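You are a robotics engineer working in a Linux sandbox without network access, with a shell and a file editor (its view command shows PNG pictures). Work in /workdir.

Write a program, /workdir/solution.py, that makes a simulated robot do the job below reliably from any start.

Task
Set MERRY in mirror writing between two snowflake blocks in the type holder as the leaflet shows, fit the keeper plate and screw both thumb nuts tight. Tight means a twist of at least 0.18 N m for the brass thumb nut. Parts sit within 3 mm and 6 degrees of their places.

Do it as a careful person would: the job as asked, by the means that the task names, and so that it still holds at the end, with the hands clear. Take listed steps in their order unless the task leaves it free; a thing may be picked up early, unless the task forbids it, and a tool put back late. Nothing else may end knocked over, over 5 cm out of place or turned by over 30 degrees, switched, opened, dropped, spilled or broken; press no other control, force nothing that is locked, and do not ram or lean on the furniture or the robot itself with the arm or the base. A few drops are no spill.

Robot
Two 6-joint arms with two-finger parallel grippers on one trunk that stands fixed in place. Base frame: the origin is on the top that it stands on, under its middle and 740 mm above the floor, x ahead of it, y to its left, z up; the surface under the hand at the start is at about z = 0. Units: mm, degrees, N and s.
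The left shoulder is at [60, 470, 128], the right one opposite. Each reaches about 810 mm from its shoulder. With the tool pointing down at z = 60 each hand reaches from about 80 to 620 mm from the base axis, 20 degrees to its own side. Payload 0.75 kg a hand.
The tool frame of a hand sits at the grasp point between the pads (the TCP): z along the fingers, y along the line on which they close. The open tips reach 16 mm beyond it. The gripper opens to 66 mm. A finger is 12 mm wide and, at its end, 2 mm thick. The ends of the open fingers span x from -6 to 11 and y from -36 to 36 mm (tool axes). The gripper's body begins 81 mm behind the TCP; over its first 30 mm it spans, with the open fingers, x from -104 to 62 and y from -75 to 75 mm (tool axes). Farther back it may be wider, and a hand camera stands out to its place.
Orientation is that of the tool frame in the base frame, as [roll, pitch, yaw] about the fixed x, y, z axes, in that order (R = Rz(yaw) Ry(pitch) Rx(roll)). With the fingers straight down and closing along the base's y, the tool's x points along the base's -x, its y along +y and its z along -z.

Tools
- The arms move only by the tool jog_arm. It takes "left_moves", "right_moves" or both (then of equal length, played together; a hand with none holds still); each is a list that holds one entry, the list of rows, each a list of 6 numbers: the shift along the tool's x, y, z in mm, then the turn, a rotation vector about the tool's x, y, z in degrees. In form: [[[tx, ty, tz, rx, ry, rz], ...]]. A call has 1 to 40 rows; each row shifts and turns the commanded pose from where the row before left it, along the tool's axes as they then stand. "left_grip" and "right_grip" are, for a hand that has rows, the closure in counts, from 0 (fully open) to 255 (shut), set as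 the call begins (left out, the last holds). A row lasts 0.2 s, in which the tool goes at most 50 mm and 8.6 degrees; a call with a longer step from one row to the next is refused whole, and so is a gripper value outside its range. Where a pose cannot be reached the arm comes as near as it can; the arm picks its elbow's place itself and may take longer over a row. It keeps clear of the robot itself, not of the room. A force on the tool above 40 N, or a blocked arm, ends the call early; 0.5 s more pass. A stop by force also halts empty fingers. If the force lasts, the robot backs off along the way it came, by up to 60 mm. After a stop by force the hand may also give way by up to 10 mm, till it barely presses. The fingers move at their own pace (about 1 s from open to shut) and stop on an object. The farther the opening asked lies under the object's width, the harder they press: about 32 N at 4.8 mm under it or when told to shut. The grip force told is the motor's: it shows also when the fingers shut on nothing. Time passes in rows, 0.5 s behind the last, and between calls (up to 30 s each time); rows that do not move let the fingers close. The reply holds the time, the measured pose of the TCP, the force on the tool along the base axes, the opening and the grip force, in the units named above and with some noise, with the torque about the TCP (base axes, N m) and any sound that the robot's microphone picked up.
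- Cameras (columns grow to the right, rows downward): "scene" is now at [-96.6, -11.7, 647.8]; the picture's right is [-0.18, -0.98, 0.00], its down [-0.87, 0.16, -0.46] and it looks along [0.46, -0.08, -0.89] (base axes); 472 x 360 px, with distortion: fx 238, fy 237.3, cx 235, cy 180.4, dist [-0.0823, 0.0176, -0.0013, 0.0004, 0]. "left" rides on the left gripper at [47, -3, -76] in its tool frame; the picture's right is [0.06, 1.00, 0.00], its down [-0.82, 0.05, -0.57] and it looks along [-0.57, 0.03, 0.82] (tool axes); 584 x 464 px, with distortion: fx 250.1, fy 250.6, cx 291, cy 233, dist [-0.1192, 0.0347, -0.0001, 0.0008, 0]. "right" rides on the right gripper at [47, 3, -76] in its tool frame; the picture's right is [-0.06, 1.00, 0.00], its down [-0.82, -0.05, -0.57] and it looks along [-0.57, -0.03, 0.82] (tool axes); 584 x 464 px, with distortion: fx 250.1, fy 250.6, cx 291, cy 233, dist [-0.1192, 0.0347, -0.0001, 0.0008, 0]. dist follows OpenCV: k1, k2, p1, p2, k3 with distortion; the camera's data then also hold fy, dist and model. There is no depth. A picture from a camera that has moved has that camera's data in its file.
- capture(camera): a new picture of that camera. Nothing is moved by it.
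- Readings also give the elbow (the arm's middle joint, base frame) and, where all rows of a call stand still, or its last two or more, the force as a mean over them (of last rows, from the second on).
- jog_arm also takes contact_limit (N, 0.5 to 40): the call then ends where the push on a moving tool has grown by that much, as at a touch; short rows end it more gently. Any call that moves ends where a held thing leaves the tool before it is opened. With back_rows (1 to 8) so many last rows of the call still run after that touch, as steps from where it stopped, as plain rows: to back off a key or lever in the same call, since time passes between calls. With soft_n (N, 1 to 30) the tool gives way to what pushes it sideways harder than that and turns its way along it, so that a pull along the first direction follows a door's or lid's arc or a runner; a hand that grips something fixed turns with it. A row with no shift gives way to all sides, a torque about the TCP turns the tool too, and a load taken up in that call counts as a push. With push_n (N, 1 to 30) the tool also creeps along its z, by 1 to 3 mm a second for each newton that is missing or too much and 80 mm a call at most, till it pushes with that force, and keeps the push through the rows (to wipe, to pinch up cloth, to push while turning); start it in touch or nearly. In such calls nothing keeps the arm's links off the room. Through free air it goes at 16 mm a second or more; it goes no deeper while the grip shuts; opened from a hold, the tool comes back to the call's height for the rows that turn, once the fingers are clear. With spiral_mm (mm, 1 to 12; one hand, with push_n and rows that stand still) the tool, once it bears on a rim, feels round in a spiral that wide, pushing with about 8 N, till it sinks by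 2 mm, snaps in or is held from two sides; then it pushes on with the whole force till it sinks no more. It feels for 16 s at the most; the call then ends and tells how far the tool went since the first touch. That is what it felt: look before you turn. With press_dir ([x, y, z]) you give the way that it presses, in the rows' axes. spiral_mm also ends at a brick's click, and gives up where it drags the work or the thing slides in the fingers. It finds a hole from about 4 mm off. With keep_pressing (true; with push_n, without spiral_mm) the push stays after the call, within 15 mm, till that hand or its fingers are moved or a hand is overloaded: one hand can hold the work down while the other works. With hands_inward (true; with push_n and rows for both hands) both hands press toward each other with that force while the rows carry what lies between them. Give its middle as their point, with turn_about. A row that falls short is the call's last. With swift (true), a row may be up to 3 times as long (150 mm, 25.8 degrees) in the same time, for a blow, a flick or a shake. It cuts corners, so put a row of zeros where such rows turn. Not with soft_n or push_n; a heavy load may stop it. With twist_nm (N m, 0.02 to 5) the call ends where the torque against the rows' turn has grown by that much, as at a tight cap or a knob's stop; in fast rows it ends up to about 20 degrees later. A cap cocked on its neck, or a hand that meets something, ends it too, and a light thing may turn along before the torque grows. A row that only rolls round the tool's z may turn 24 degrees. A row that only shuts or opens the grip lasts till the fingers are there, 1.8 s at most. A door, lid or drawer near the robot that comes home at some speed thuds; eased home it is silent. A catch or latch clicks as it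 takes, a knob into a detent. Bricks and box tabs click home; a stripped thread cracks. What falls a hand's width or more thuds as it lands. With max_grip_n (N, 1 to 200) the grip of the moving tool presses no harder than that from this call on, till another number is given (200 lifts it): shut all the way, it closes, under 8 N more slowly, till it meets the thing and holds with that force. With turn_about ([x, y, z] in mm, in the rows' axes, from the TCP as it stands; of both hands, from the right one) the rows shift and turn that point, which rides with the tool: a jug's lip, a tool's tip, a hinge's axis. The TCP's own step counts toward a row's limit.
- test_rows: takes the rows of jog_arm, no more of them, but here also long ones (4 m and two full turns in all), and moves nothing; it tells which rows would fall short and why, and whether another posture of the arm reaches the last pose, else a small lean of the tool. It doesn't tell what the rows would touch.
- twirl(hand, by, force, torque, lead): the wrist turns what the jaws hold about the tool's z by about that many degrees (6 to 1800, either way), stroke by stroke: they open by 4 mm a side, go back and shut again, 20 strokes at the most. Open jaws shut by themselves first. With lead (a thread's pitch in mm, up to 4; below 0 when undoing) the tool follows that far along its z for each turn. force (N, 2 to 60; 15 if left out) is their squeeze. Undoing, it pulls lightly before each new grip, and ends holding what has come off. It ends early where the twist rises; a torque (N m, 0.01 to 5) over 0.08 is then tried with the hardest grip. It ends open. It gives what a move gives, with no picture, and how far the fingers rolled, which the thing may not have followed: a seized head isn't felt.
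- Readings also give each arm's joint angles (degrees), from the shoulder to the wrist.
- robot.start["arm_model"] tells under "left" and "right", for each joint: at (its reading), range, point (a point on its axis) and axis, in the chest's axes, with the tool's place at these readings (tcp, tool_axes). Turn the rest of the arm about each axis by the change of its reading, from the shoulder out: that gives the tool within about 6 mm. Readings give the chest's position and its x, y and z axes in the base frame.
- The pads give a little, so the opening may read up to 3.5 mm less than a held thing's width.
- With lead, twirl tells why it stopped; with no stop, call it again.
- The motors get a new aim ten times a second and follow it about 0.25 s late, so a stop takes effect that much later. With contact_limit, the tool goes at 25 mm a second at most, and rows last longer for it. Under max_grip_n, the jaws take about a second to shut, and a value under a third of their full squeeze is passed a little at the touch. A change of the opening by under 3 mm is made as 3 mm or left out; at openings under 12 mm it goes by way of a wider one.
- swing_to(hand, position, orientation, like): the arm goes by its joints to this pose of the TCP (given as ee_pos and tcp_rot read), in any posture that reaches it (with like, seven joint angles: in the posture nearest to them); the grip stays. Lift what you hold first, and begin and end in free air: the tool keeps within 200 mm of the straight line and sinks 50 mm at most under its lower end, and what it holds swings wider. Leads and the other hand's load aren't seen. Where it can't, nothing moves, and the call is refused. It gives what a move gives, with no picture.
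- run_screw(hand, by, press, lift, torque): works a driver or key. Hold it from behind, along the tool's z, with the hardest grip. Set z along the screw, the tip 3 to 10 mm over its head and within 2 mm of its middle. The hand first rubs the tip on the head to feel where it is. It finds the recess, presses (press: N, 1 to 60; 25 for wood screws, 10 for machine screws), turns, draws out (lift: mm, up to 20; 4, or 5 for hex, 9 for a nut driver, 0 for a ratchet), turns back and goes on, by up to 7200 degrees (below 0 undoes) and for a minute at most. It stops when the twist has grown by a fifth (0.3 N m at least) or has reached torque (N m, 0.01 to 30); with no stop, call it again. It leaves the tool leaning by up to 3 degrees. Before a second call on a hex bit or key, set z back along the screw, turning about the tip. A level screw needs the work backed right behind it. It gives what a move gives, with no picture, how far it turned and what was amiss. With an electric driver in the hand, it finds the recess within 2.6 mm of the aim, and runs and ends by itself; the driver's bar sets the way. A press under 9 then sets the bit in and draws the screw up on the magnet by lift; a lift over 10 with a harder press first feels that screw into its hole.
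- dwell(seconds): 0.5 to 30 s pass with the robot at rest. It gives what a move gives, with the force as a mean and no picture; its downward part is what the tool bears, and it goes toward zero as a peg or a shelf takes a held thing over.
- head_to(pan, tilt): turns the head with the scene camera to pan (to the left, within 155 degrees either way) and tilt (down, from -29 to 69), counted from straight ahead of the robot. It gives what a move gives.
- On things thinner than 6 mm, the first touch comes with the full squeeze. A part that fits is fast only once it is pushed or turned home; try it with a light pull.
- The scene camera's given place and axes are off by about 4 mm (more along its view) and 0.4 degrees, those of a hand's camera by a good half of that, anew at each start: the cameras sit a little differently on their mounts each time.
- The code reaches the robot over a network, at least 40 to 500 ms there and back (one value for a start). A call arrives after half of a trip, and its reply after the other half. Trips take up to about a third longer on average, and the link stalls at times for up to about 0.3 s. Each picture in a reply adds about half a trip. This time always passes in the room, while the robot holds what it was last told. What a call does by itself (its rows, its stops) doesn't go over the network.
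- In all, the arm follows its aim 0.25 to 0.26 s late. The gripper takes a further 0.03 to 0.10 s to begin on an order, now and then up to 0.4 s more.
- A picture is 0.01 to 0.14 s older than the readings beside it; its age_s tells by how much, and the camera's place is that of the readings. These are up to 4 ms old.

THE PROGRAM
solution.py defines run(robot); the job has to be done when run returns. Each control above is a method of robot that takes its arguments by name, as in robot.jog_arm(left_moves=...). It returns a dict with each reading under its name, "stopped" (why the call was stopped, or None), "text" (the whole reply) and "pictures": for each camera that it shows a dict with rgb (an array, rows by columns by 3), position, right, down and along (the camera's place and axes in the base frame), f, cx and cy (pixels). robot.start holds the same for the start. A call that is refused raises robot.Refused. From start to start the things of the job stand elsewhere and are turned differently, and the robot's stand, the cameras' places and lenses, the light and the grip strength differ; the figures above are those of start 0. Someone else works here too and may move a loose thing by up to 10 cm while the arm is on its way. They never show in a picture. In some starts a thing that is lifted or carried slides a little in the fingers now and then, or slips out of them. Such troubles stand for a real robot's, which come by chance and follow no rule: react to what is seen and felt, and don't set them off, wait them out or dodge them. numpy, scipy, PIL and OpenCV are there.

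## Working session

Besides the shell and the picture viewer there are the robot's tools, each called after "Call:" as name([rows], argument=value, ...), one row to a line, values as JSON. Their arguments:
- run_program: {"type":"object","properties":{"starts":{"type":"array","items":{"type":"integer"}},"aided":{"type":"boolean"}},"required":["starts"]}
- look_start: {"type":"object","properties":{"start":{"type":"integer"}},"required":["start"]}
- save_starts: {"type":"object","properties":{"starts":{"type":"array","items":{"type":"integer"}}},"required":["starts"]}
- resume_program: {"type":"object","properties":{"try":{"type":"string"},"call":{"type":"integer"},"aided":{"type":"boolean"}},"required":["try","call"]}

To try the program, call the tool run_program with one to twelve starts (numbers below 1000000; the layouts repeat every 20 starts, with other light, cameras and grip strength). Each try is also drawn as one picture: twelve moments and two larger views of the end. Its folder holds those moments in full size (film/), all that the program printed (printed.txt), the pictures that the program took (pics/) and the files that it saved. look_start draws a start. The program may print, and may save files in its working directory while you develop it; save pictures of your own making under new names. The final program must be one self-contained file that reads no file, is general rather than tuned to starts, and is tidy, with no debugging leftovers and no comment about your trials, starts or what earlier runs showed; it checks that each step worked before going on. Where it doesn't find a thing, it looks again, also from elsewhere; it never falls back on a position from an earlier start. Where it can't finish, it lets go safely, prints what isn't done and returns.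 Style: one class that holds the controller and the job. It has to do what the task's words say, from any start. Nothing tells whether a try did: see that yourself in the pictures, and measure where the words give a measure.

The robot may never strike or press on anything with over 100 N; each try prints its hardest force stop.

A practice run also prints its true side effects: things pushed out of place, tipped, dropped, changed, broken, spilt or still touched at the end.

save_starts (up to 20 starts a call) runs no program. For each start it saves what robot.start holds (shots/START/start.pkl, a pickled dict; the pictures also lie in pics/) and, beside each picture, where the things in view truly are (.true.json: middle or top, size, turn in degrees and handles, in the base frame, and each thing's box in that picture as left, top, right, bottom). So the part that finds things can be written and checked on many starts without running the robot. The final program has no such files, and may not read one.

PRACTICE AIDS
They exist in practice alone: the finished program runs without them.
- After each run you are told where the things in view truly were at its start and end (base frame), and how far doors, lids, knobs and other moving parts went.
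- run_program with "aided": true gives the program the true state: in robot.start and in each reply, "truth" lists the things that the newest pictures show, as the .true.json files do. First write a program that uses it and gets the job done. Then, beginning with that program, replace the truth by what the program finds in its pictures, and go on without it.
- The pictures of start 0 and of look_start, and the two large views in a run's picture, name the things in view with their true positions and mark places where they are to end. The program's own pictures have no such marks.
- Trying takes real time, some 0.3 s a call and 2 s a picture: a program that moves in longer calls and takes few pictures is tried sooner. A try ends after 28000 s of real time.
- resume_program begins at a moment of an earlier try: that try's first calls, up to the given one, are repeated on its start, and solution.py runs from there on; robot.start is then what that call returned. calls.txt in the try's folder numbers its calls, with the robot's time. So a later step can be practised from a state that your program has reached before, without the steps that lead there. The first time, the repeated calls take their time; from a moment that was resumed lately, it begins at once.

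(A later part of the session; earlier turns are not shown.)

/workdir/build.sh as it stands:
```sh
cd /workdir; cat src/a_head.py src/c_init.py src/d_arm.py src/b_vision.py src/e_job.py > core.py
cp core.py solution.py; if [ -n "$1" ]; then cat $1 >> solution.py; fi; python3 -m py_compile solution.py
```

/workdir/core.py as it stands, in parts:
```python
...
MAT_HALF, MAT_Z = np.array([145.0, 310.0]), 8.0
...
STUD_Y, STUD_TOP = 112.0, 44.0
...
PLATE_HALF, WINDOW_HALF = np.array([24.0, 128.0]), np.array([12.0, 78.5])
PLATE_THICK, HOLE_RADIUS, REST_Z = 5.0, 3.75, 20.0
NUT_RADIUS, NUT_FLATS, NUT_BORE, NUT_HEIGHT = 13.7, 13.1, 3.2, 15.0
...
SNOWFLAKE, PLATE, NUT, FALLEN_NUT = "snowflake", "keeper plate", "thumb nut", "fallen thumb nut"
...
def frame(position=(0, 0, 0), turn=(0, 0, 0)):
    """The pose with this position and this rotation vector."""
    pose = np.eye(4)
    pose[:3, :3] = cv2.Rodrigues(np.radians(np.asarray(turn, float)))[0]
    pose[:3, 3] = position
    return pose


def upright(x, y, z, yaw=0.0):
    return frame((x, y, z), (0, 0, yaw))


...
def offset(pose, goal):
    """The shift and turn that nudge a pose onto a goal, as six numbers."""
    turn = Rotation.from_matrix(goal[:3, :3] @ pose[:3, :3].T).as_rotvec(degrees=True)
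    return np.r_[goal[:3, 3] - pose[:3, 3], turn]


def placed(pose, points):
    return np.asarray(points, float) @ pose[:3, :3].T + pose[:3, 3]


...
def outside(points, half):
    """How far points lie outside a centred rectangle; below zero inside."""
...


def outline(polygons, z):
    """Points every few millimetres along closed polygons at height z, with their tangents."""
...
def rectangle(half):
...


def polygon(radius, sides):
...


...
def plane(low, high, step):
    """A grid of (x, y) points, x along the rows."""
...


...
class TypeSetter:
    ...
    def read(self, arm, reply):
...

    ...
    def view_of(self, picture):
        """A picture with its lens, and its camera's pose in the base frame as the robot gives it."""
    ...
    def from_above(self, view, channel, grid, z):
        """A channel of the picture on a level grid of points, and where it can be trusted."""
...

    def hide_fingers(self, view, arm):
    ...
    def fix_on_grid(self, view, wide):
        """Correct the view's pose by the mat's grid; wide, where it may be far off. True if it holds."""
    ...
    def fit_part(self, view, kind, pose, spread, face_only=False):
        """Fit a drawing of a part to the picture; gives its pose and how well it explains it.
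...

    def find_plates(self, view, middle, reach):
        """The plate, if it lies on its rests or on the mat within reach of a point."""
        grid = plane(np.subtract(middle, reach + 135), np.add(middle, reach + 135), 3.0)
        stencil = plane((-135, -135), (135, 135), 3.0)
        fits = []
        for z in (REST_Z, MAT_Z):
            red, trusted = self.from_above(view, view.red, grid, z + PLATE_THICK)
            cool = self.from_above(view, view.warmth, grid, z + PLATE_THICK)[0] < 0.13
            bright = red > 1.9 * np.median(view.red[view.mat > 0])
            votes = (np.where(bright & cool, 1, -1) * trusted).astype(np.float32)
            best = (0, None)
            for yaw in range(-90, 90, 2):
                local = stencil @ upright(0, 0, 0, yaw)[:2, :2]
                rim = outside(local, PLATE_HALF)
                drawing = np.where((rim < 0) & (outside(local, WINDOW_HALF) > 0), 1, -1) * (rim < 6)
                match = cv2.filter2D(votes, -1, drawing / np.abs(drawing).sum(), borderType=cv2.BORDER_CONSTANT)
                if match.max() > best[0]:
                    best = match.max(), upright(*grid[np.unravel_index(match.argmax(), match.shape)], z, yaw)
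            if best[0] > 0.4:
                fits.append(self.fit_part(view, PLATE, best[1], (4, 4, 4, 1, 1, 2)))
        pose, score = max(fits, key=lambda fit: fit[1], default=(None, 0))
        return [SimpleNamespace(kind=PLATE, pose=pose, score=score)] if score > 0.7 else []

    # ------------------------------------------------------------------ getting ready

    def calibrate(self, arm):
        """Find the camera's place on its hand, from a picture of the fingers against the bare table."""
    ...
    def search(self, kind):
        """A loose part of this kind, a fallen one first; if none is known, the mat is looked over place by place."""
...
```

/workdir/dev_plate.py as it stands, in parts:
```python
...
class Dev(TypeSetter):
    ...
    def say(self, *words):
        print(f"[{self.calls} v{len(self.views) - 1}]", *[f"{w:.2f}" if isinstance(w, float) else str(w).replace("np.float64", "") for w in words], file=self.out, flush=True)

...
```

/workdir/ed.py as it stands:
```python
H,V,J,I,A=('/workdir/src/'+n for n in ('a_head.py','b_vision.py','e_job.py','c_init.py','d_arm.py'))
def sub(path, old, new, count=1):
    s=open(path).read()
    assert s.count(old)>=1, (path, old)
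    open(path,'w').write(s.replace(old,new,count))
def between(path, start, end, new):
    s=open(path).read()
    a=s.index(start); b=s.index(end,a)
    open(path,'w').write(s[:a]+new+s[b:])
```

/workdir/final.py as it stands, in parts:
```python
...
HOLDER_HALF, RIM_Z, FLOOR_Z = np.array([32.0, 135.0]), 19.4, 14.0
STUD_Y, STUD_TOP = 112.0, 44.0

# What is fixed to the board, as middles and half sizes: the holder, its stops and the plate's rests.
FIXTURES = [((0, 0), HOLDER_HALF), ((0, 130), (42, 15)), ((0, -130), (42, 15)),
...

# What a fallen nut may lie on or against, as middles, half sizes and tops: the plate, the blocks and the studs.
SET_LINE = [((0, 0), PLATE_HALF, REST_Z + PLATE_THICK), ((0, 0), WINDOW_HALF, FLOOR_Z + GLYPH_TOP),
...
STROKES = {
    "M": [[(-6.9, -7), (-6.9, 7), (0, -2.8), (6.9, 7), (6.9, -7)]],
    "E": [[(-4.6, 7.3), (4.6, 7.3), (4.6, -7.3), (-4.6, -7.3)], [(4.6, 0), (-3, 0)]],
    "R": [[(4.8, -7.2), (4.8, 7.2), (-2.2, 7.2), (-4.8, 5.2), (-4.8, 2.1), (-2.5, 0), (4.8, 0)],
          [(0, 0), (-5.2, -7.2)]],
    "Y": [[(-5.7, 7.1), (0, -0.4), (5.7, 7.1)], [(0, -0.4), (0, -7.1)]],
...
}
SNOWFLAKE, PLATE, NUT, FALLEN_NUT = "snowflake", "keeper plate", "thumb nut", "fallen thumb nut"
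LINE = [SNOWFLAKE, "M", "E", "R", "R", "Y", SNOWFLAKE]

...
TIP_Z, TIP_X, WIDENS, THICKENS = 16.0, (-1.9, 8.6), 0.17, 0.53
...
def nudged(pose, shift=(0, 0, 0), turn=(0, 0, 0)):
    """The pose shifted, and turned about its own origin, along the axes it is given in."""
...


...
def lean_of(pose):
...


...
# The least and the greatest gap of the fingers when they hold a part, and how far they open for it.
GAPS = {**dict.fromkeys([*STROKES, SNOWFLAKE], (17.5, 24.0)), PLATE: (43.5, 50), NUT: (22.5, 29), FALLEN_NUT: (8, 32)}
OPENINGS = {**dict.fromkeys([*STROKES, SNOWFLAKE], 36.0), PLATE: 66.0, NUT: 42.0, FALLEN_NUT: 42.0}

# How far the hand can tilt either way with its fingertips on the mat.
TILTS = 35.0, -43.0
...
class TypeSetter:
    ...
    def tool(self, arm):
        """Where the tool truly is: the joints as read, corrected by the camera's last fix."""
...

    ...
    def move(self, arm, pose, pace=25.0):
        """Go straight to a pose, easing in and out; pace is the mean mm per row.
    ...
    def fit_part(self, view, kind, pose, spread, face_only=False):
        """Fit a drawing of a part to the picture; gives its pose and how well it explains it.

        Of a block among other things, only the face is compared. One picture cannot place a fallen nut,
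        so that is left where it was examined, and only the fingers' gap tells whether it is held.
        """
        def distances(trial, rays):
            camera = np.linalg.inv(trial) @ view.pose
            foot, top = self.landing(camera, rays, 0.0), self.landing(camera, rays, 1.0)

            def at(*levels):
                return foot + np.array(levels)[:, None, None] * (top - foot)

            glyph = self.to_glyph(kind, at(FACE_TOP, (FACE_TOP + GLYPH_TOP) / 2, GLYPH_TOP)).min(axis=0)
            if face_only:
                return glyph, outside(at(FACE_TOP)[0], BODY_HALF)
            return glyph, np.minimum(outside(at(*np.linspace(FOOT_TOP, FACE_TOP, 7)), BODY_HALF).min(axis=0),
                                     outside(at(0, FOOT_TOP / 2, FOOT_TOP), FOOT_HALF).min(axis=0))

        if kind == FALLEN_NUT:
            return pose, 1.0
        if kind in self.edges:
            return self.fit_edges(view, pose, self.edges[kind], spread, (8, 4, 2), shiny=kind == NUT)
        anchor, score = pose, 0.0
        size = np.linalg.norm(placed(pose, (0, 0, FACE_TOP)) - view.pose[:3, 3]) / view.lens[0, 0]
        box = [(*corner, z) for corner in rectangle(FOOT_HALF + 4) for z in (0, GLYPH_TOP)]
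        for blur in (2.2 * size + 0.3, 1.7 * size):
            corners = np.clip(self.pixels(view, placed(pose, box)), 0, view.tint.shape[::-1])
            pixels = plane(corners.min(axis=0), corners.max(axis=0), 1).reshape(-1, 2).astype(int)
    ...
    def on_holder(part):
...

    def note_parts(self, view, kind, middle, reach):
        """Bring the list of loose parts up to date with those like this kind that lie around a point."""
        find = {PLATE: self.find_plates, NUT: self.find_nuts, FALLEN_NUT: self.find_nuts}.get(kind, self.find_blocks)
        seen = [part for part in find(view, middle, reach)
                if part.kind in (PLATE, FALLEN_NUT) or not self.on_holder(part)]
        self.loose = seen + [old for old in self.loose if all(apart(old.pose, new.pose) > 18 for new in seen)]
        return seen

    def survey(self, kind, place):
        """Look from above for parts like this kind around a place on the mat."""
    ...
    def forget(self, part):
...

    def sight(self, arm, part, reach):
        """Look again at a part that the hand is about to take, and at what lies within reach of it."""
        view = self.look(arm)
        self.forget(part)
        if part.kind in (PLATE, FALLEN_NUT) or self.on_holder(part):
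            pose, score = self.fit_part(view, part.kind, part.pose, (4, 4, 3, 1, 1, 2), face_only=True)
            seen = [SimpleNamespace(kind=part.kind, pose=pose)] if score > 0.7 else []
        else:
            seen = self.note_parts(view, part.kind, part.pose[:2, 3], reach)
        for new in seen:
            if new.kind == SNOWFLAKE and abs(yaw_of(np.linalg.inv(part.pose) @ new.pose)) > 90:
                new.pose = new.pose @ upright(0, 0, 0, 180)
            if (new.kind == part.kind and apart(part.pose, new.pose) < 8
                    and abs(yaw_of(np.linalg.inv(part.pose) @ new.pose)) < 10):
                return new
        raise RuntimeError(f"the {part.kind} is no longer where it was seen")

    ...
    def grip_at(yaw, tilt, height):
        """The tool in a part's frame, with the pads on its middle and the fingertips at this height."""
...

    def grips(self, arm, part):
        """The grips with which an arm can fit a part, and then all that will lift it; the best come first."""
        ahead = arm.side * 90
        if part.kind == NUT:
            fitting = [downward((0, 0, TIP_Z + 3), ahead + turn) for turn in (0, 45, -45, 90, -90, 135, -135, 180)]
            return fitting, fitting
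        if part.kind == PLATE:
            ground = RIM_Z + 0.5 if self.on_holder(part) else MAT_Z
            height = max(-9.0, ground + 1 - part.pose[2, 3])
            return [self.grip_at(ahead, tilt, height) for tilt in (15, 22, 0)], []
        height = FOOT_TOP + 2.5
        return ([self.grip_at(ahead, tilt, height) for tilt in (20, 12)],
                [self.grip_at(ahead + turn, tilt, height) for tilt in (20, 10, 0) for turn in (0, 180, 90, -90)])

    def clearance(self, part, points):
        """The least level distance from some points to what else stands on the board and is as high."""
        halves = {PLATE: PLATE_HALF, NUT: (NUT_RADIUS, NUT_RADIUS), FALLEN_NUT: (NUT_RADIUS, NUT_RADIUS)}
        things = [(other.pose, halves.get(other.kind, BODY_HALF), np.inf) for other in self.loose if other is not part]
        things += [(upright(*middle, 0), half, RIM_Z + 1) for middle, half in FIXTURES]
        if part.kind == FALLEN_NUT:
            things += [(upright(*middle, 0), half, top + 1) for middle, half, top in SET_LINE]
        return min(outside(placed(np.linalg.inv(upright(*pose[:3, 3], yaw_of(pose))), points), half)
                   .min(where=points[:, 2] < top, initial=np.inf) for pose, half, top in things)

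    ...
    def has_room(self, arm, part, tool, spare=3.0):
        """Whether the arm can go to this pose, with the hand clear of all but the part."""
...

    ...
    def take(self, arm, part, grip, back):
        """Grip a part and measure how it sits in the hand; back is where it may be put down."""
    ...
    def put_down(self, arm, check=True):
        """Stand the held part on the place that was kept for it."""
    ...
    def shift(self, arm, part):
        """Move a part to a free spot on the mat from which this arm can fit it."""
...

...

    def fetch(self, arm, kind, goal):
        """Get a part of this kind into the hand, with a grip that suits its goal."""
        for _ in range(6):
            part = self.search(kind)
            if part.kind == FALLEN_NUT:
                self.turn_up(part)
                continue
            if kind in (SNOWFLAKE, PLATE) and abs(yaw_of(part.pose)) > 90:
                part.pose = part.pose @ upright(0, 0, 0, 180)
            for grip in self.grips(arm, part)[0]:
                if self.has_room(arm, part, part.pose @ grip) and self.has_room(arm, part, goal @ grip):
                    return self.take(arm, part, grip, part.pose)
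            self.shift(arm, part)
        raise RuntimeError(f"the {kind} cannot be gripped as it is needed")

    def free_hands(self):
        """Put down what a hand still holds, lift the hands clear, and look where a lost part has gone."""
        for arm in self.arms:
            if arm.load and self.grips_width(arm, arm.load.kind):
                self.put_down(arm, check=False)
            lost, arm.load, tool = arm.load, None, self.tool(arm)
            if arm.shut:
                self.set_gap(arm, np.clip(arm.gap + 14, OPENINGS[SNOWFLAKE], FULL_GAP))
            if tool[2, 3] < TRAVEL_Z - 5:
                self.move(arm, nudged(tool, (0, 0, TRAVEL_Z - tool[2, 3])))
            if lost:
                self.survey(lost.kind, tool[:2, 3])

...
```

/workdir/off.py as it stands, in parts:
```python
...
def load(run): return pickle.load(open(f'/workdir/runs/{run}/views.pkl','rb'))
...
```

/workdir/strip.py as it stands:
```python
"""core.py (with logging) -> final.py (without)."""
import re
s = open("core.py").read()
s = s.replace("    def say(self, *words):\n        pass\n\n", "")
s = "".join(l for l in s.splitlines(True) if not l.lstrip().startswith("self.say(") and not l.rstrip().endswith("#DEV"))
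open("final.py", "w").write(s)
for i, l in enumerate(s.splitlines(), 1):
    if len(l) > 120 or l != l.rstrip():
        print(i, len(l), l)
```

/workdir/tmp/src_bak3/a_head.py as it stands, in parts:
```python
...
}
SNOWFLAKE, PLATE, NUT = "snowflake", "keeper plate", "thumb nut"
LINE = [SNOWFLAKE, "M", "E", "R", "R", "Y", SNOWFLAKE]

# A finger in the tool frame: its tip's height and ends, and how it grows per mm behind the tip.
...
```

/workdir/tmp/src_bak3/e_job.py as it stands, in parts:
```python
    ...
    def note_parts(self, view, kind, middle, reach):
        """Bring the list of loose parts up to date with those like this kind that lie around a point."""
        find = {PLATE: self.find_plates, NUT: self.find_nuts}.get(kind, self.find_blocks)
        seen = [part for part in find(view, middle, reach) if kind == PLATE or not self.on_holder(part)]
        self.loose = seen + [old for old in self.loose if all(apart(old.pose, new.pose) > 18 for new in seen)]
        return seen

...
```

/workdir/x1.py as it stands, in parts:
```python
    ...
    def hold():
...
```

```bash
cd /workdir && for s in 0 1 2 3 4 5 6 7 8 11; do echo "== $s"; grep -A5 "TEST DROP" runs/030_start$s/out.txt | grep -v TROUBLE | cut -c1-150 | head -4; done; grep -E "stroke True|twist" runs/030_start11/out.txt | awk '{printf "%s ", $4}'; python3 - <<'EOF'
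import pickle,re
from PIL import Image
W=Image.new('RGB',(390*4,310*2))
for i,s in enumerate((0,1,2,4,5,6,7,8)):
    v=pickle.load(open(f'/workdir/runs/030_start{s}/views.pkl','rb'))
    k=int(re.search(r'v(\d+)\] TEST DROP',open(f'/workdir/runs/030_start{s}/out.txt').read())[1])
    W.paste(Image.fromarray(v[k+1]['picture']['rgb']).resize((390,310)),((i%4)*390,(i//4)*310))
W.save('/workdir/tmp/a.png')
EOF
```

```text
== 0
[260 v60] TEST DROP at [ 81.4 -30.6  73.4  -0.2  -0.3  -0.1]
[263 v60] TEST truth [([82.0, -34.0, 22.0], 0, 26, [8.0, 34.0])]
[269 v62] plate 0.53 [ 0.8 10.4 38.9  0.3  2.8  0. ]
[275 v64] plate 0.53 [ 0.8 12.3 38.7  0.7  2.2  0.1]
== 1
[247 v60] TEST DROP at [10.9 -4.7 71.9 -0.2 -0.1  0. ]
[250 v60] TEST truth [([23.0, -11.0, 30.0], 0, 37, [14.0, 47.0])]
[256 v62] plate 0.22 [-1.1 -0.1 29.7  2.4  3.3 -0.3]
[264 v65] plate 0.21 [-1.7  4.5 27.1  4.7  1.5 -0.7]
== 2
[247 v57] TEST DROP at [ 54.9 -20.6  71.7   0.   -0.3  -0.1]
[250 v57] TEST truth [([60.0, -20.0, 14.0], 0, 7, [8.0, 20.0])]
[256 v59] plate 0.31 [ 3.2  0.3 17.   2.7 -0.8  0.4]
[258 v60] plate 0.34 [ 3.3 -1.7 15.5  3.2 -1.   0.5]
== 3
[271 v62] TEST DROP at [ 59.9 -23.1  78.3   0.1  -0.3  -0.3]
[274 v62] TEST truth [([60.0, -28.0, 13.0], 0, 2, [8.0, 20.0])]
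[280 v64] plate 0.45 [ 0.2  9.7 38.7  0.4  1.3  0.1]
[282 v65] plate 0.46 [-0.   9.6 39.3  0.3  2.6  0.1]
== 4
[265 v64] TEST DROP at [ 37.3 -13.7  72.6   0.1   0.    0. ]
[268 v64] TEST truth [([40.0, -15.0, 17.0], 0, 21, [8.0, 30.0])]
[274 v66] plate 0.41 [ 5.7 -1.4 -1.4  0.9 12.8  0.2]
[283 v69] grip keeper plate 0.00 True 0.98 [-0.6 -0.5  1.6 -0.3 -0.1 -0.3]
== 5
[239 v57] TEST DROP at [ 4.4 -1.7 73.7  0.  -0.5  0.3]
[242 v57] TEST truth [([11.0, -4.0, 41.0], 2, 42, [20.0, 61.0])]
[248 v59] plate 0.40 [ 1.9 -3.1 23.5  4.2 16.   2.7]
[251 v59] LOOK 60 [-4.1  1.3 -1.   0.3 -0.3  0.1] (array([12, 11]), array([1615.7, 1279.2])) 1 [247.1 -57.   -0.5] (np.int64(109), (0.9954337899543378
== 6
[269 v64] TEST DROP at [ 37.5 -13.4  74.1   0.1  -0.3   0.1]
[272 v64] TEST truth [([40.0, -15.0, 19.0], 0, 20, [8.0, 29.0])]
[278 v66] plate 0.51 [ 7.  -1.8 -2.8  1.3 11.7  0.3]
[280 v67] plate 0.50 [ 7.2 -1.3 -3.   0.1 11.5  0. ]
== 7
[241 v57] TEST DROP at [ 29.  -11.4  74.6  -0.1  -0.2   0.1]
[244 v57] TEST truth [([35.0, -12.0, 19.0], -1, 20, [8.0, 31.0])]
[250 v59] plate 0.41 [ 0.3  6.1 33.9  4.   2.5 -0.6]
[259 v62] grip keeper plate 0.00 True 0.99 [-0.1  0.4 -0.4  0.2 -0.1  0.1]
== 8
[262 v60] TEST DROP at [ 56.2 -24.1  73.1   0.1   0.   -0.3]
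[265 v60] TEST truth [([57.0, -23.0, 14.0], 0, 2, [8.0, 20.0])]
[271 v62] plate 0.26 [-0.6  0.3 28.9  7.8  0.9 -1.3]
[273 v63] plate 0.29 [-3.7  2.9 16.4  0.7  0.1  0. ]
== 11
[273 v66] TEST DROP at [ 77.8 -30.2  72.9   0.    0.2   0.3]
[276 v66] TEST truth [([80.0, -31.0, 20.0], 0, 22, [8.0, 31.0])]
[282 v68] plate 0.59 [ 0.9 12.7 39.   0.6 -0.6  0.1]
[292 v71] grip keeper plate 47.10 True 0.96 [-0.2 -0.3  0.5 -0.1  0.   0.4]
True 0.26 0.31 0.38 0.42 0.40 True 0.12 0.21 0.14 0.20 0.24 0.21 0.24 0.22 0.21 0.26 0.23 0.26 0.25 0.27 0.33 0.33 0.31 0.36 0.33 0.36 
```

View /workdir/tmp/a.png

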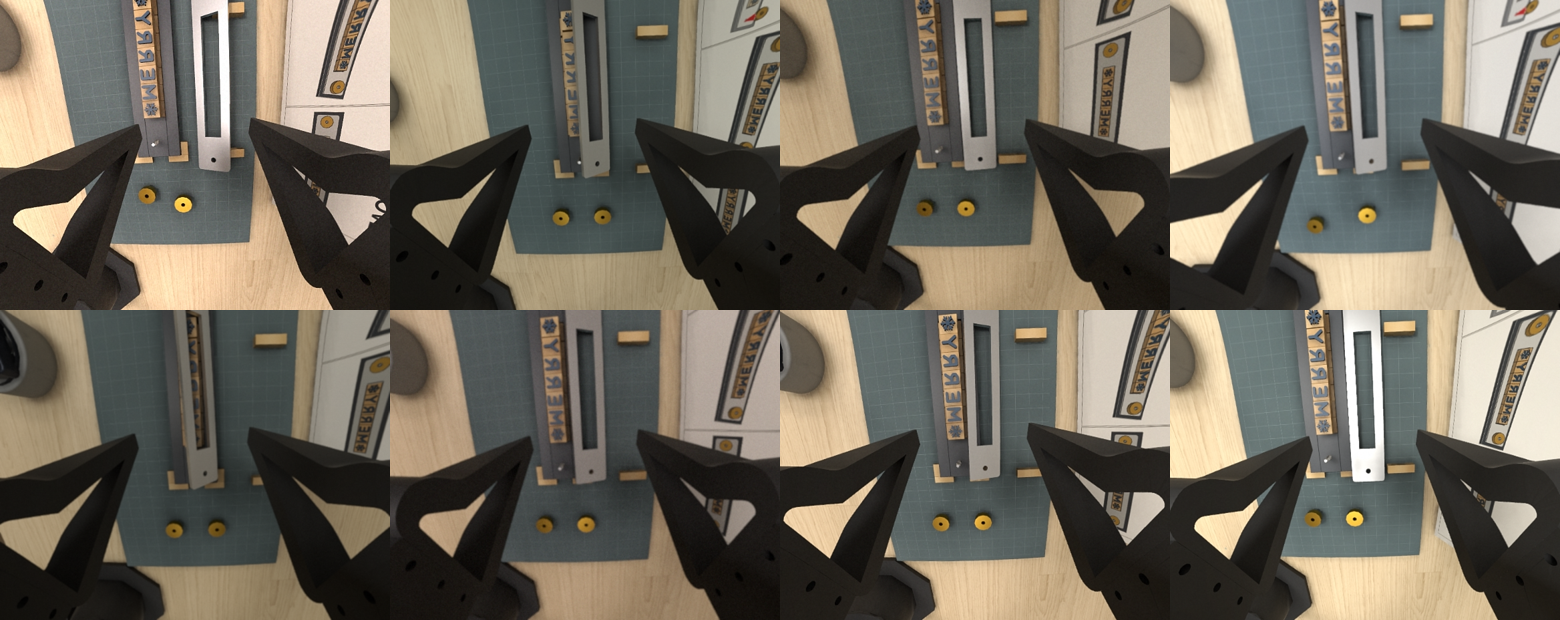

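```bash
cd /workdir && cat n6.py | head -30; python3 - <<'EOF'
from ed import *
between(V, "    def find_plates(self", "        return [SimpleNamespace(kind=PLATE", '''    def find_plates(self, view, middle, reach):
        """The plate, if it lies within reach of a point: on its rests, on the mat, or aslant against something."""
        grid = plane(np.subtract(middle, reach + 135), np.add(middle, reach + 135), 3.0)
        stencil = plane((-135, -135), (135, 135), 3.0)
        fits = [(None, 0.0)]
        for z, slant in ((REST_Z, 0), (MAT_Z, 0), (16, 20), (24, 32), (32, 20), (36, 42)):
            red, trusted = self.from_above(view, view.red, grid, z + PLATE_THICK)
            cool = self.from_above(view, view.warmth, grid, z + PLATE_THICK)[0] < 0.13
            bright = red > 1.9 * np.median(view.red[view.mat > 0])
            votes = (np.where(bright & cool, 1, -1) * trusted).astype(np.float32)
            best = (0, None)
            for yaw in range(-90, 90, 2):
                local = stencil @ upright(0, 0, 0, yaw)[:2, :2] / (np.cos(np.radians(slant)), 1)
                rim = outside(local, PLATE_HALF)
                drawing = np.where((rim < 0) & (outside(local, WINDOW_HALF) > 0), 1, -1) * (rim < 6)
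                match = cv2.filter2D(votes, -1, drawing / np.abs(drawing).sum(), borderType=cv2.BORDER_CONSTANT)
                if match.max() > best[0]:
                    best = match.max(), upright(*grid[np.unravel_index(match.argmax(), match.shape)], z, yaw)
            if best[0] > 0.4:
                fits += [self.fit_part(view, PLATE, best[1] @ frame(turn=(0, roll, 0)), (4, 4, 4, 1, 1 + slant / 4, 2))
                         for roll in {slant, -slant}]
                self.say("plates", z, slant, best[0], [(round(s, 2), offset(np.eye(4), p).round()) for p, s in fits[-1 - (slant > 0):]])
            pose, score = max(fits, key=lambda fit: fit[1])
            if score > 0.93:
                break
''')
EOF
sh build.sh; cat > p1.py <<'EOF'
import pickle,re,sys,time,numpy as np
from core import *
np.set_printoptions(suppress=True,precision=1,linewidth=200)
class T(TypeSetter):
    def __init__(self):
        bore, hole = polygon(NUT_BORE, 16)[::-1], polygon(HOLE_RADIUS, 16)[::-1]
        self.edges = {PLATE: outline([rectangle(PLATE_HALF), rectangle(WINDOW_HALF)[::-1], hole + (0, STUD_Y), hole - (0, STUD_Y)], PLATE_THICK)}
    def say(self,*w):
        if len(sys.argv)>2: print('     ',*w)
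t=T()
def load(x):
    view=t.view_of(x['picture']); view.pose=x['pose'].copy()
    t.hide_fingers(view,SimpleNamespace(mount=x['mount'],gap=x['gap']))
    t.fix_on_grid(view,False); view.pose=x['pose']
    return view
for s in eval(sys.argv[1]):
    v=pickle.load(open(f'/workdir/runs/030_start{s}/views.pkl','rb'))
    k=int(re.search(r'v(\d+)\] TEST DROP',open(f'/workdir/runs/030_start{s}/out.txt').read())[1])
    for j in (0,k+1,k+3):
        x=v[j]
        if x['tool'][2,3]<150: continue
        tr=[(placed(np.linalg.inv(x['board']),q['centre']).round(),round(q['yaw']+90),q['tilt']) for q in x['truth'] if 'plate' in q['name']]
        t0=time.time(); r=t.find_plates(load(x),(50,-30),125)
        print(s,j,tr,[(round(p.score,2),placed(p.pose,(0,0,2.5)),offset(np.eye(4),p.pose)[3:]) for p in r],round(time.time()-t0,1))
EOF
python3 p1.py "(0,1,2,3,4,5,6,7,8,11)" | sed 's/array//g; s/np.float64//g'
```

```text
import sys,glob,re
from n4 import *
log=[]
S.say=lambda *w: log.append(w)
for run in sys.argv[1:]:
  for d in sorted(glob.glob(f'runs/{run}*')):
    try: V=load(d[5:])
    except Exception: continue
    stats=dict(ok=0,false=[],miss=[],fallen=[],margin=[])
    for i,v in enumerate(V):
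        if not v['fixed'] or not v['truth'] or v['gap']<35 or v['tool'][2,3]<38: continue
        T=nuts(v)
        if not T: continue
        w=view(v); log.clear()
        c=w.pose; mid=S.landing(c,np.array([[0,-0.3,1.]]),20)[0]
        if min(np.linalg.norm(t[0][:2]-mid) for t in T)>130: continue
        r=S.find_nuts(w,mid,110)
        for l in log:
            if l[2]>0.6: stats['margin'].append(round(l[2]-l[3],2))
        for p in r:
            t=min(T,key=lambda t:np.linalg.norm(t[0][:2]-p.pose[:2,3])); dist=np.linalg.norm(t[0][:2]-p.pose[:2,3])
            up=t[2]<10 and t[0][2]<18
            if p.kind==NUT and up and dist<4: stats['ok']+=1
            elif p.kind==FALLEN_NUT and not up and dist<15: stats['fallen'].append(i)
            else: stats['false'].append((i,p.kind[:3],p.pose[:2,3].round().tolist(),round(dist),t[2]))
        for t in T:
            px=S.pixels(w,t[0]+np.c_[polygon(15,8),np.full(8,5)])
            if S.shows(w,px).all() and np.abs(t[0][:2]-mid).max()<105 and np.linalg.norm(np.abs(t[0][:2])-(0,112))>8 and np.linalg.norm(t[0][:2]-c[:2,3])<1.2*(c[2,3]-23):
                if not any(np.linalg.norm(t[0][:2]-p.pose[:2,3])<15 for p in r): stats['miss'].append((i,t[2]))
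    m=stats.pop('margin'); print(d[5:],stats,np.sort(m)[[0,len(m)//2]] if m else None,flush=True)
0 0 [(([105., -40.,  23.]), 0, 0)] [((0.99), ([104.9, -40. ,  23.1]), ([ 0.2, -0.3,  0. ]))] 0.7
0 61 [(([ 82., -34.,  22.]), 0, 26)] [((0.96), ([ 81. , -30.6,  21.2]), ([  0. , -25.4,  -0.1]))] 1.4
1 0 [(([ 98., -39.,  23.]), 0, 0)] [((0.99), ([105. , -40. ,  23.1]), ([ 0.3, -0.1,  0. ]))] 0.7
1 61 [(([ 23., -11.,  30.]), 0, 37)] [((0.93), ([22.7, -6.5, 30.8]), ([-0.2, 37.2, -0.1]))] 1.4
1 63 [(([ 23., -11.,  30.]), 0, 37)] [((0.98), ([22.4, -6.5, 29.5]), ([ 0.1, 36.6, -0. ]))] 1.4
2 0 [(([105., -47.,  23.]), 0, 0)] [((0.99), ([105.1, -40. ,  22.7]), ([ 0.1, -0.7, -0. ]))] 0.7
2 58 [(([ 60., -20.,  14.]), 0, 7)] [((0.98), ([ 56.2, -21.4,  13.8]), ([-0.4,  4.7,  0.2]))] 0.7
3 0 [(([104., -37.,  23.]), 0, 0)] [((0.99), ([105. , -40.1,  23.3]), ([ 0.4, -0.1,  0. ]))] 0.5
3 63 [(([ 60., -28.,  13.]), 0, 2)] [((0.98), ([ 60.3, -22.6,  14.2]), ([-1.3, -0.5, -0.3]))] 0.7
4 0 [(([104., -38.,  23.]), 0, 0)] [((0.99), ([105.1, -40. ,  23.1]), ([-0.2, -0.2, -0.1]))] 0.7
4 65 [(([ 40., -15.,  17.]), 0, 21)] [((0.97), ([ 39.5, -13. ,  19.5]), ([ 0.3, 21.2,  0.1]))] 1.4
5 0 [(([106., -40.,  23.]), 0, 0)] [((0.99), ([105.1, -39.9,  22.4]), ([ 0.2, -0.5,  0. ]))] 0.6
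5 58 [(([11., -4., 41.]), 2, 42)] [((0.92), ([ 8.6, -2.1, 36.3]), ([ 0.2, 40.6,  1.9]))] 2.5
5 60 [(([11., -4., 41.]), 2, 42)] [] 2.4
6 0 [(([107., -38.,  23.]), 0, 0)] [((0.99), ([105.1, -40. ,  22.7]), ([ 0.2, -0.5, -0. ]))] 0.6
6 65 [(([ 40., -15.,  19.]), 0, 20)] [((0.98), ([ 40.7, -13. ,  18.9]), ([ 0.1, 20.2,  0.1]))] 1.6
7 0 [(([105., -43.,  23.]), 0, 0)] [((0.99), ([105.1, -40. ,  22.7]), ([-0.1, -0.4, -0. ]))] 0.7
7 58 [(([ 35., -12.,  19.]), -1, 20)] [((0.97), ([ 38.6, -10.9,  20. ]), ([-0.2, 20. , -1.3]))] 1.4
8 0 [(([106., -43.,  23.]), 0, 0)] [((0.97), ([105. , -40.1,  23.5]), ([ 0.1, -0.1, -0.1]))] 0.7
8 61 [(([ 57., -23.,  14.]), 0, 2)] [((0.96), ([ 56. , -24. ,  14.6]), ([-1.6, -0.1, -0.2]))] 0.8
11 0 [(([105., -41.,  23.]), 0, 0)] [((0.98), ([105.2, -40.1,  23.4]), ([ 0.3, -0. , -0. ]))] 0.7
11 67 [(([ 80., -31.,  20.]), 0, 22)] [((0.97), ([ 77. , -30.4,  20. ]), ([ -0.2, -21.8,   0.1]))] 1.4
```

```bash
cd /workdir && python3 p1.py "(5,)" v | sed 's/array//g; s/np.float64//g' | cut -c1-200; python3 - <<'EOF'
from ed import *
sub(H, '''SNOWFLAKE, PLATE, NUT, FALLEN_NUT = "snowflake", "keeper plate", "thumb nut", "fallen thumb nut"
''', '''SNOWFLAKE, PLATE, NUT = "snowflake", "keeper plate", "thumb nut"
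FALLEN = FALLEN_PLATE, FALLEN_NUT = "fallen keeper plate", "fallen thumb nut"
''')
sub(H, "# What a fallen nut may lie on or against", "# What a fallen part may lie on or against")
sub(I, '''GAPS = {**dict.fromkeys([*STROKES, SNOWFLAKE], (17.5, 24.0)), PLATE: (43.5, 50), NUT: (22.5, 29), FALLEN_NUT: (8, 32)}
OPENINGS = {**dict.fromkeys([*STROKES, SNOWFLAKE], 36.0), PLATE: 66.0, NUT: 42.0, FALLEN_NUT: 42.0}
''', '''GAPS = {**dict.fromkeys([*STROKES, SNOWFLAKE], (17.5, 24.0)), PLATE: (43.5, 50), NUT: (22.5, 29),
        FALLEN_PLATE: (7, 16), FALLEN_NUT: (8, 32)}
OPENINGS = {**dict.fromkeys([*STROKES, SNOWFLAKE], 36.0), PLATE: 66.0, NUT: 42.0, FALLEN_PLATE: 23.0, FALLEN_NUT: 42.0}
''')
sub(V, '''One picture cannot place a fallen nut,
        so that is left where it was examined, and only the fingers' gap tells whether it is held.''',
 '''A fallen part is left
        where it was examined, and only the fingers' gap tells whether it is held.''')
sub(V, "        if kind == FALLEN_NUT:\n            return pose, 1.0", "        if kind in FALLEN:\n            return pose, 1.0")
sub(J, '''        find = {PLATE: self.find_plates, NUT: self.find_nuts, FALLEN_NUT: self.find_nuts}.get(kind, self.find_blocks)
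''', '''        find = {PLATE: self.find_plates, NUT: self.find_nuts}.get(kind, self.find_blocks)
''')
sub(J, '''        if part.kind in (PLATE, FALLEN_NUT) or self.on_holder(part):
            pose, score''', '''        if part.kind in (PLATE, *FALLEN) or self.on_holder(part):
            pose, score''')
sub(J, '''                self.survey(lost.kind, tool[:2, 3])''', '''                self.survey({FALLEN_PLATE: PLATE, FALLEN_NUT: NUT}.get(lost.kind, lost.kind), tool[:2, 3])''')
sub(J, '''        if part.kind == FALLEN_NUT:
            things +=''', '''        if part.kind in FALLEN:
            things +=''')
sub(J, '''            return [self.grip_at(ahead, tilt, height) for tilt in (15, 22, 0)], []''',
 '''            return [self.grip_at(ahead, tilt, height) for tilt in (15, 22, 0) if lean_of(part.pose) < 8], []''')
sub(J, '''    def fetch(self, arm, kind, goal):''', '''    def lay_back(self, arm, plate):
        """Take a plate that lies aslant or hemmed in by one long side, through its window, and lay it on its rests."""
        self.forget(plate)
        plate.kind, roll, holds = FALLEN_PLATE, -np.degrees(np.arcsin(plate.pose[2, 0])), []
        for side, slant, depth in product((-1, 1), (roll, roll / 2), np.arange(0, 7.1, 0.5)):
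            bar = side * (PLATE_HALF[0] + WINDOW_HALF[0]) / 2, 0, PLATE_THICK / 2
            grip = frame(bar, (0, -slant, 0)) @ self.grip_at(arm.side * 90, 0, -depth)
            tips = placed(plate.pose @ grip, [(x, y, TIP_Z) for x in TIP_X for y in (-13, 13)])
            if tips[:, 2].min() > MAT_Z + 0.5 and self.has_room(arm, plate, plate.pose @ grip, 0.5):
                holds.append((depth - 6 * abs(np.sin(np.radians(slant))), slant, grip))
        if not holds:
            raise RuntimeError("there is no room to grip the fallen keeper plate")
        _, slant, grip = max(holds, key=lambda hold: hold[0])
        self.say("lay back", offset(np.eye(4), plate.pose), _, slant, grip[:3, 3])
        height = REST_Z + 1 + PLATE_HALF[0] * abs(np.sin(np.radians(slant)))
        self.take(arm, plate, grip, frame((*RESTS, height), (0, slant, 0)))
        self.move(arm, nudged(self.tool(arm), (0, 0, 75)), 10)
        self.put_down(arm, check=False)
        self.forget(self.loose[-1])

    def fetch(self, arm, kind, goal):''')
sub(J, '''            self.shift(arm, part)
        raise RuntimeError(f"the {kind} cannot be gripped as it is needed")''', '''            if kind == PLATE:
                self.lay_back(arm, part)
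            else:
                self.shift(arm, part)
        raise RuntimeError(f"the {kind} cannot be gripped as it is needed")''')
sub(H, '''STUD_Y, STUD_TOP = 112.0, 44.0
''', '''STUD_Y, STUD_TOP = 112.0, 44.0
RESTS = 105.0, -40.0
''')
EOF
sh build.sh dev_plate.py; python3 strip.py; grep -n "FALLEN" final.py | cut -c1-150
```

```text
      plates 20.0 0 0.42728806 [((0.99), ([105., -40.,  20.,   0.,  -1.,   0.]))]
5 0 [(([106., -40.,  23.]), 0, 0)] [((0.99), ([105.1, -39.9,  22.4]), ([ 0.2, -0.5,  0. ]))] 0.7
      plates 20.0 0 0.4957889 [((0.38), ([ 8., -7., -1., -3.,  2.,  2.]))]
      plates 8.0 0 0.5670971 [((0.47), ([ 7., -8., -4., -4.,  1.,  1.]))]
      plates 16 20 0.6128067 [((0.55), ([ 6., -5., 26.,  1., 31.,  2.])), ((0.49), ([  9.,  -5.,  17.,   2., -27.,   1.]))]
      plates 24 32 0.61365145 [((0.92), ([ 7., -2., 34.,  0., 41.,  2.])), ((0.51), ([  9.,  -4.,  30.,   2., -33.,   1.]))]
      plates 32 20 0.52276754 [((0.59), ([ 6., -2., 35.,  1., 35.,  2.])), ((0.57), ([  8.,  -1.,  35.,  -3., -32.,   2.]))]
      plates 36 42 0.5995458 [((0.92), ([ 7., -2., 34.,  0., 41.,  2.])), ((0.53), ([  9.,  -3.,  38.,   2., -36.,   1.]))]
5 58 [(([11., -4., 41.]), 2, 42)] [((0.92), ([ 8.6, -2.1, 36.3]), ([ 0.2, 40.6,  1.9]))] 2.6
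5 60 [(([11., -4., 41.]), 2, 42)] [] 2.4
51:FALLEN = FALLEN_PLATE, FALLEN_NUT = "fallen keeper plate", "fallen thumb nut"
193:        FALLEN_PLATE: (7, 16), FALLEN_NUT: (8, 32)}
194:OPENINGS = {**dict.fromkeys([*STROKES, SNOWFLAKE], 36.0), PLATE: 66.0, NUT: 42.0, FALLEN_PLATE: 23.0, FALLEN_NUT: 42.0}
750:        if kind in FALLEN:
878:                nuts.append(SimpleNamespace(kind=FALLEN_NUT, pose=upright(*spot, MAT_Z)))
961:                if part.kind in (PLATE, FALLEN_NUT) or not self.on_holder(part)]
983:            found = [part for part in self.loose if part.kind == kind or (part.kind, kind) == (FALLEN_NUT, NUT)]
985:                return min(found, key=lambda part: (part.kind != FALLEN_NUT, apart(part.pose, np.eye(4))))
995:        if part.kind in (PLATE, *FALLEN) or self.on_holder(part):
1032:        halves = {PLATE: PLATE_HALF, NUT: (NUT_RADIUS, NUT_RADIUS), FALLEN_NUT: (NUT_RADIUS, NUT_RADIUS)}
1035:        if part.kind in FALLEN:
1219:        plate.kind, roll, holds = FALLEN_PLATE, -np.degrees(np.arcsin(plate.pose[2, 0])), []
1239:            if part.kind == FALLEN_NUT:
1264:                self.survey({FALLEN_PLATE: PLATE, FALLEN_NUT: NUT}.get(lost.kind, lost.kind), tool[:2, 3])
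```

```bash
cd /workdir && python3 - <<'EOF'
from ed import *
sub(V, "            if best[0] > 0.4:\n                fits +=", "            if best[0] > 0.35:\n                fits +=")
EOF
sh build.sh dev_plate.py
```

```text
(no output)
```

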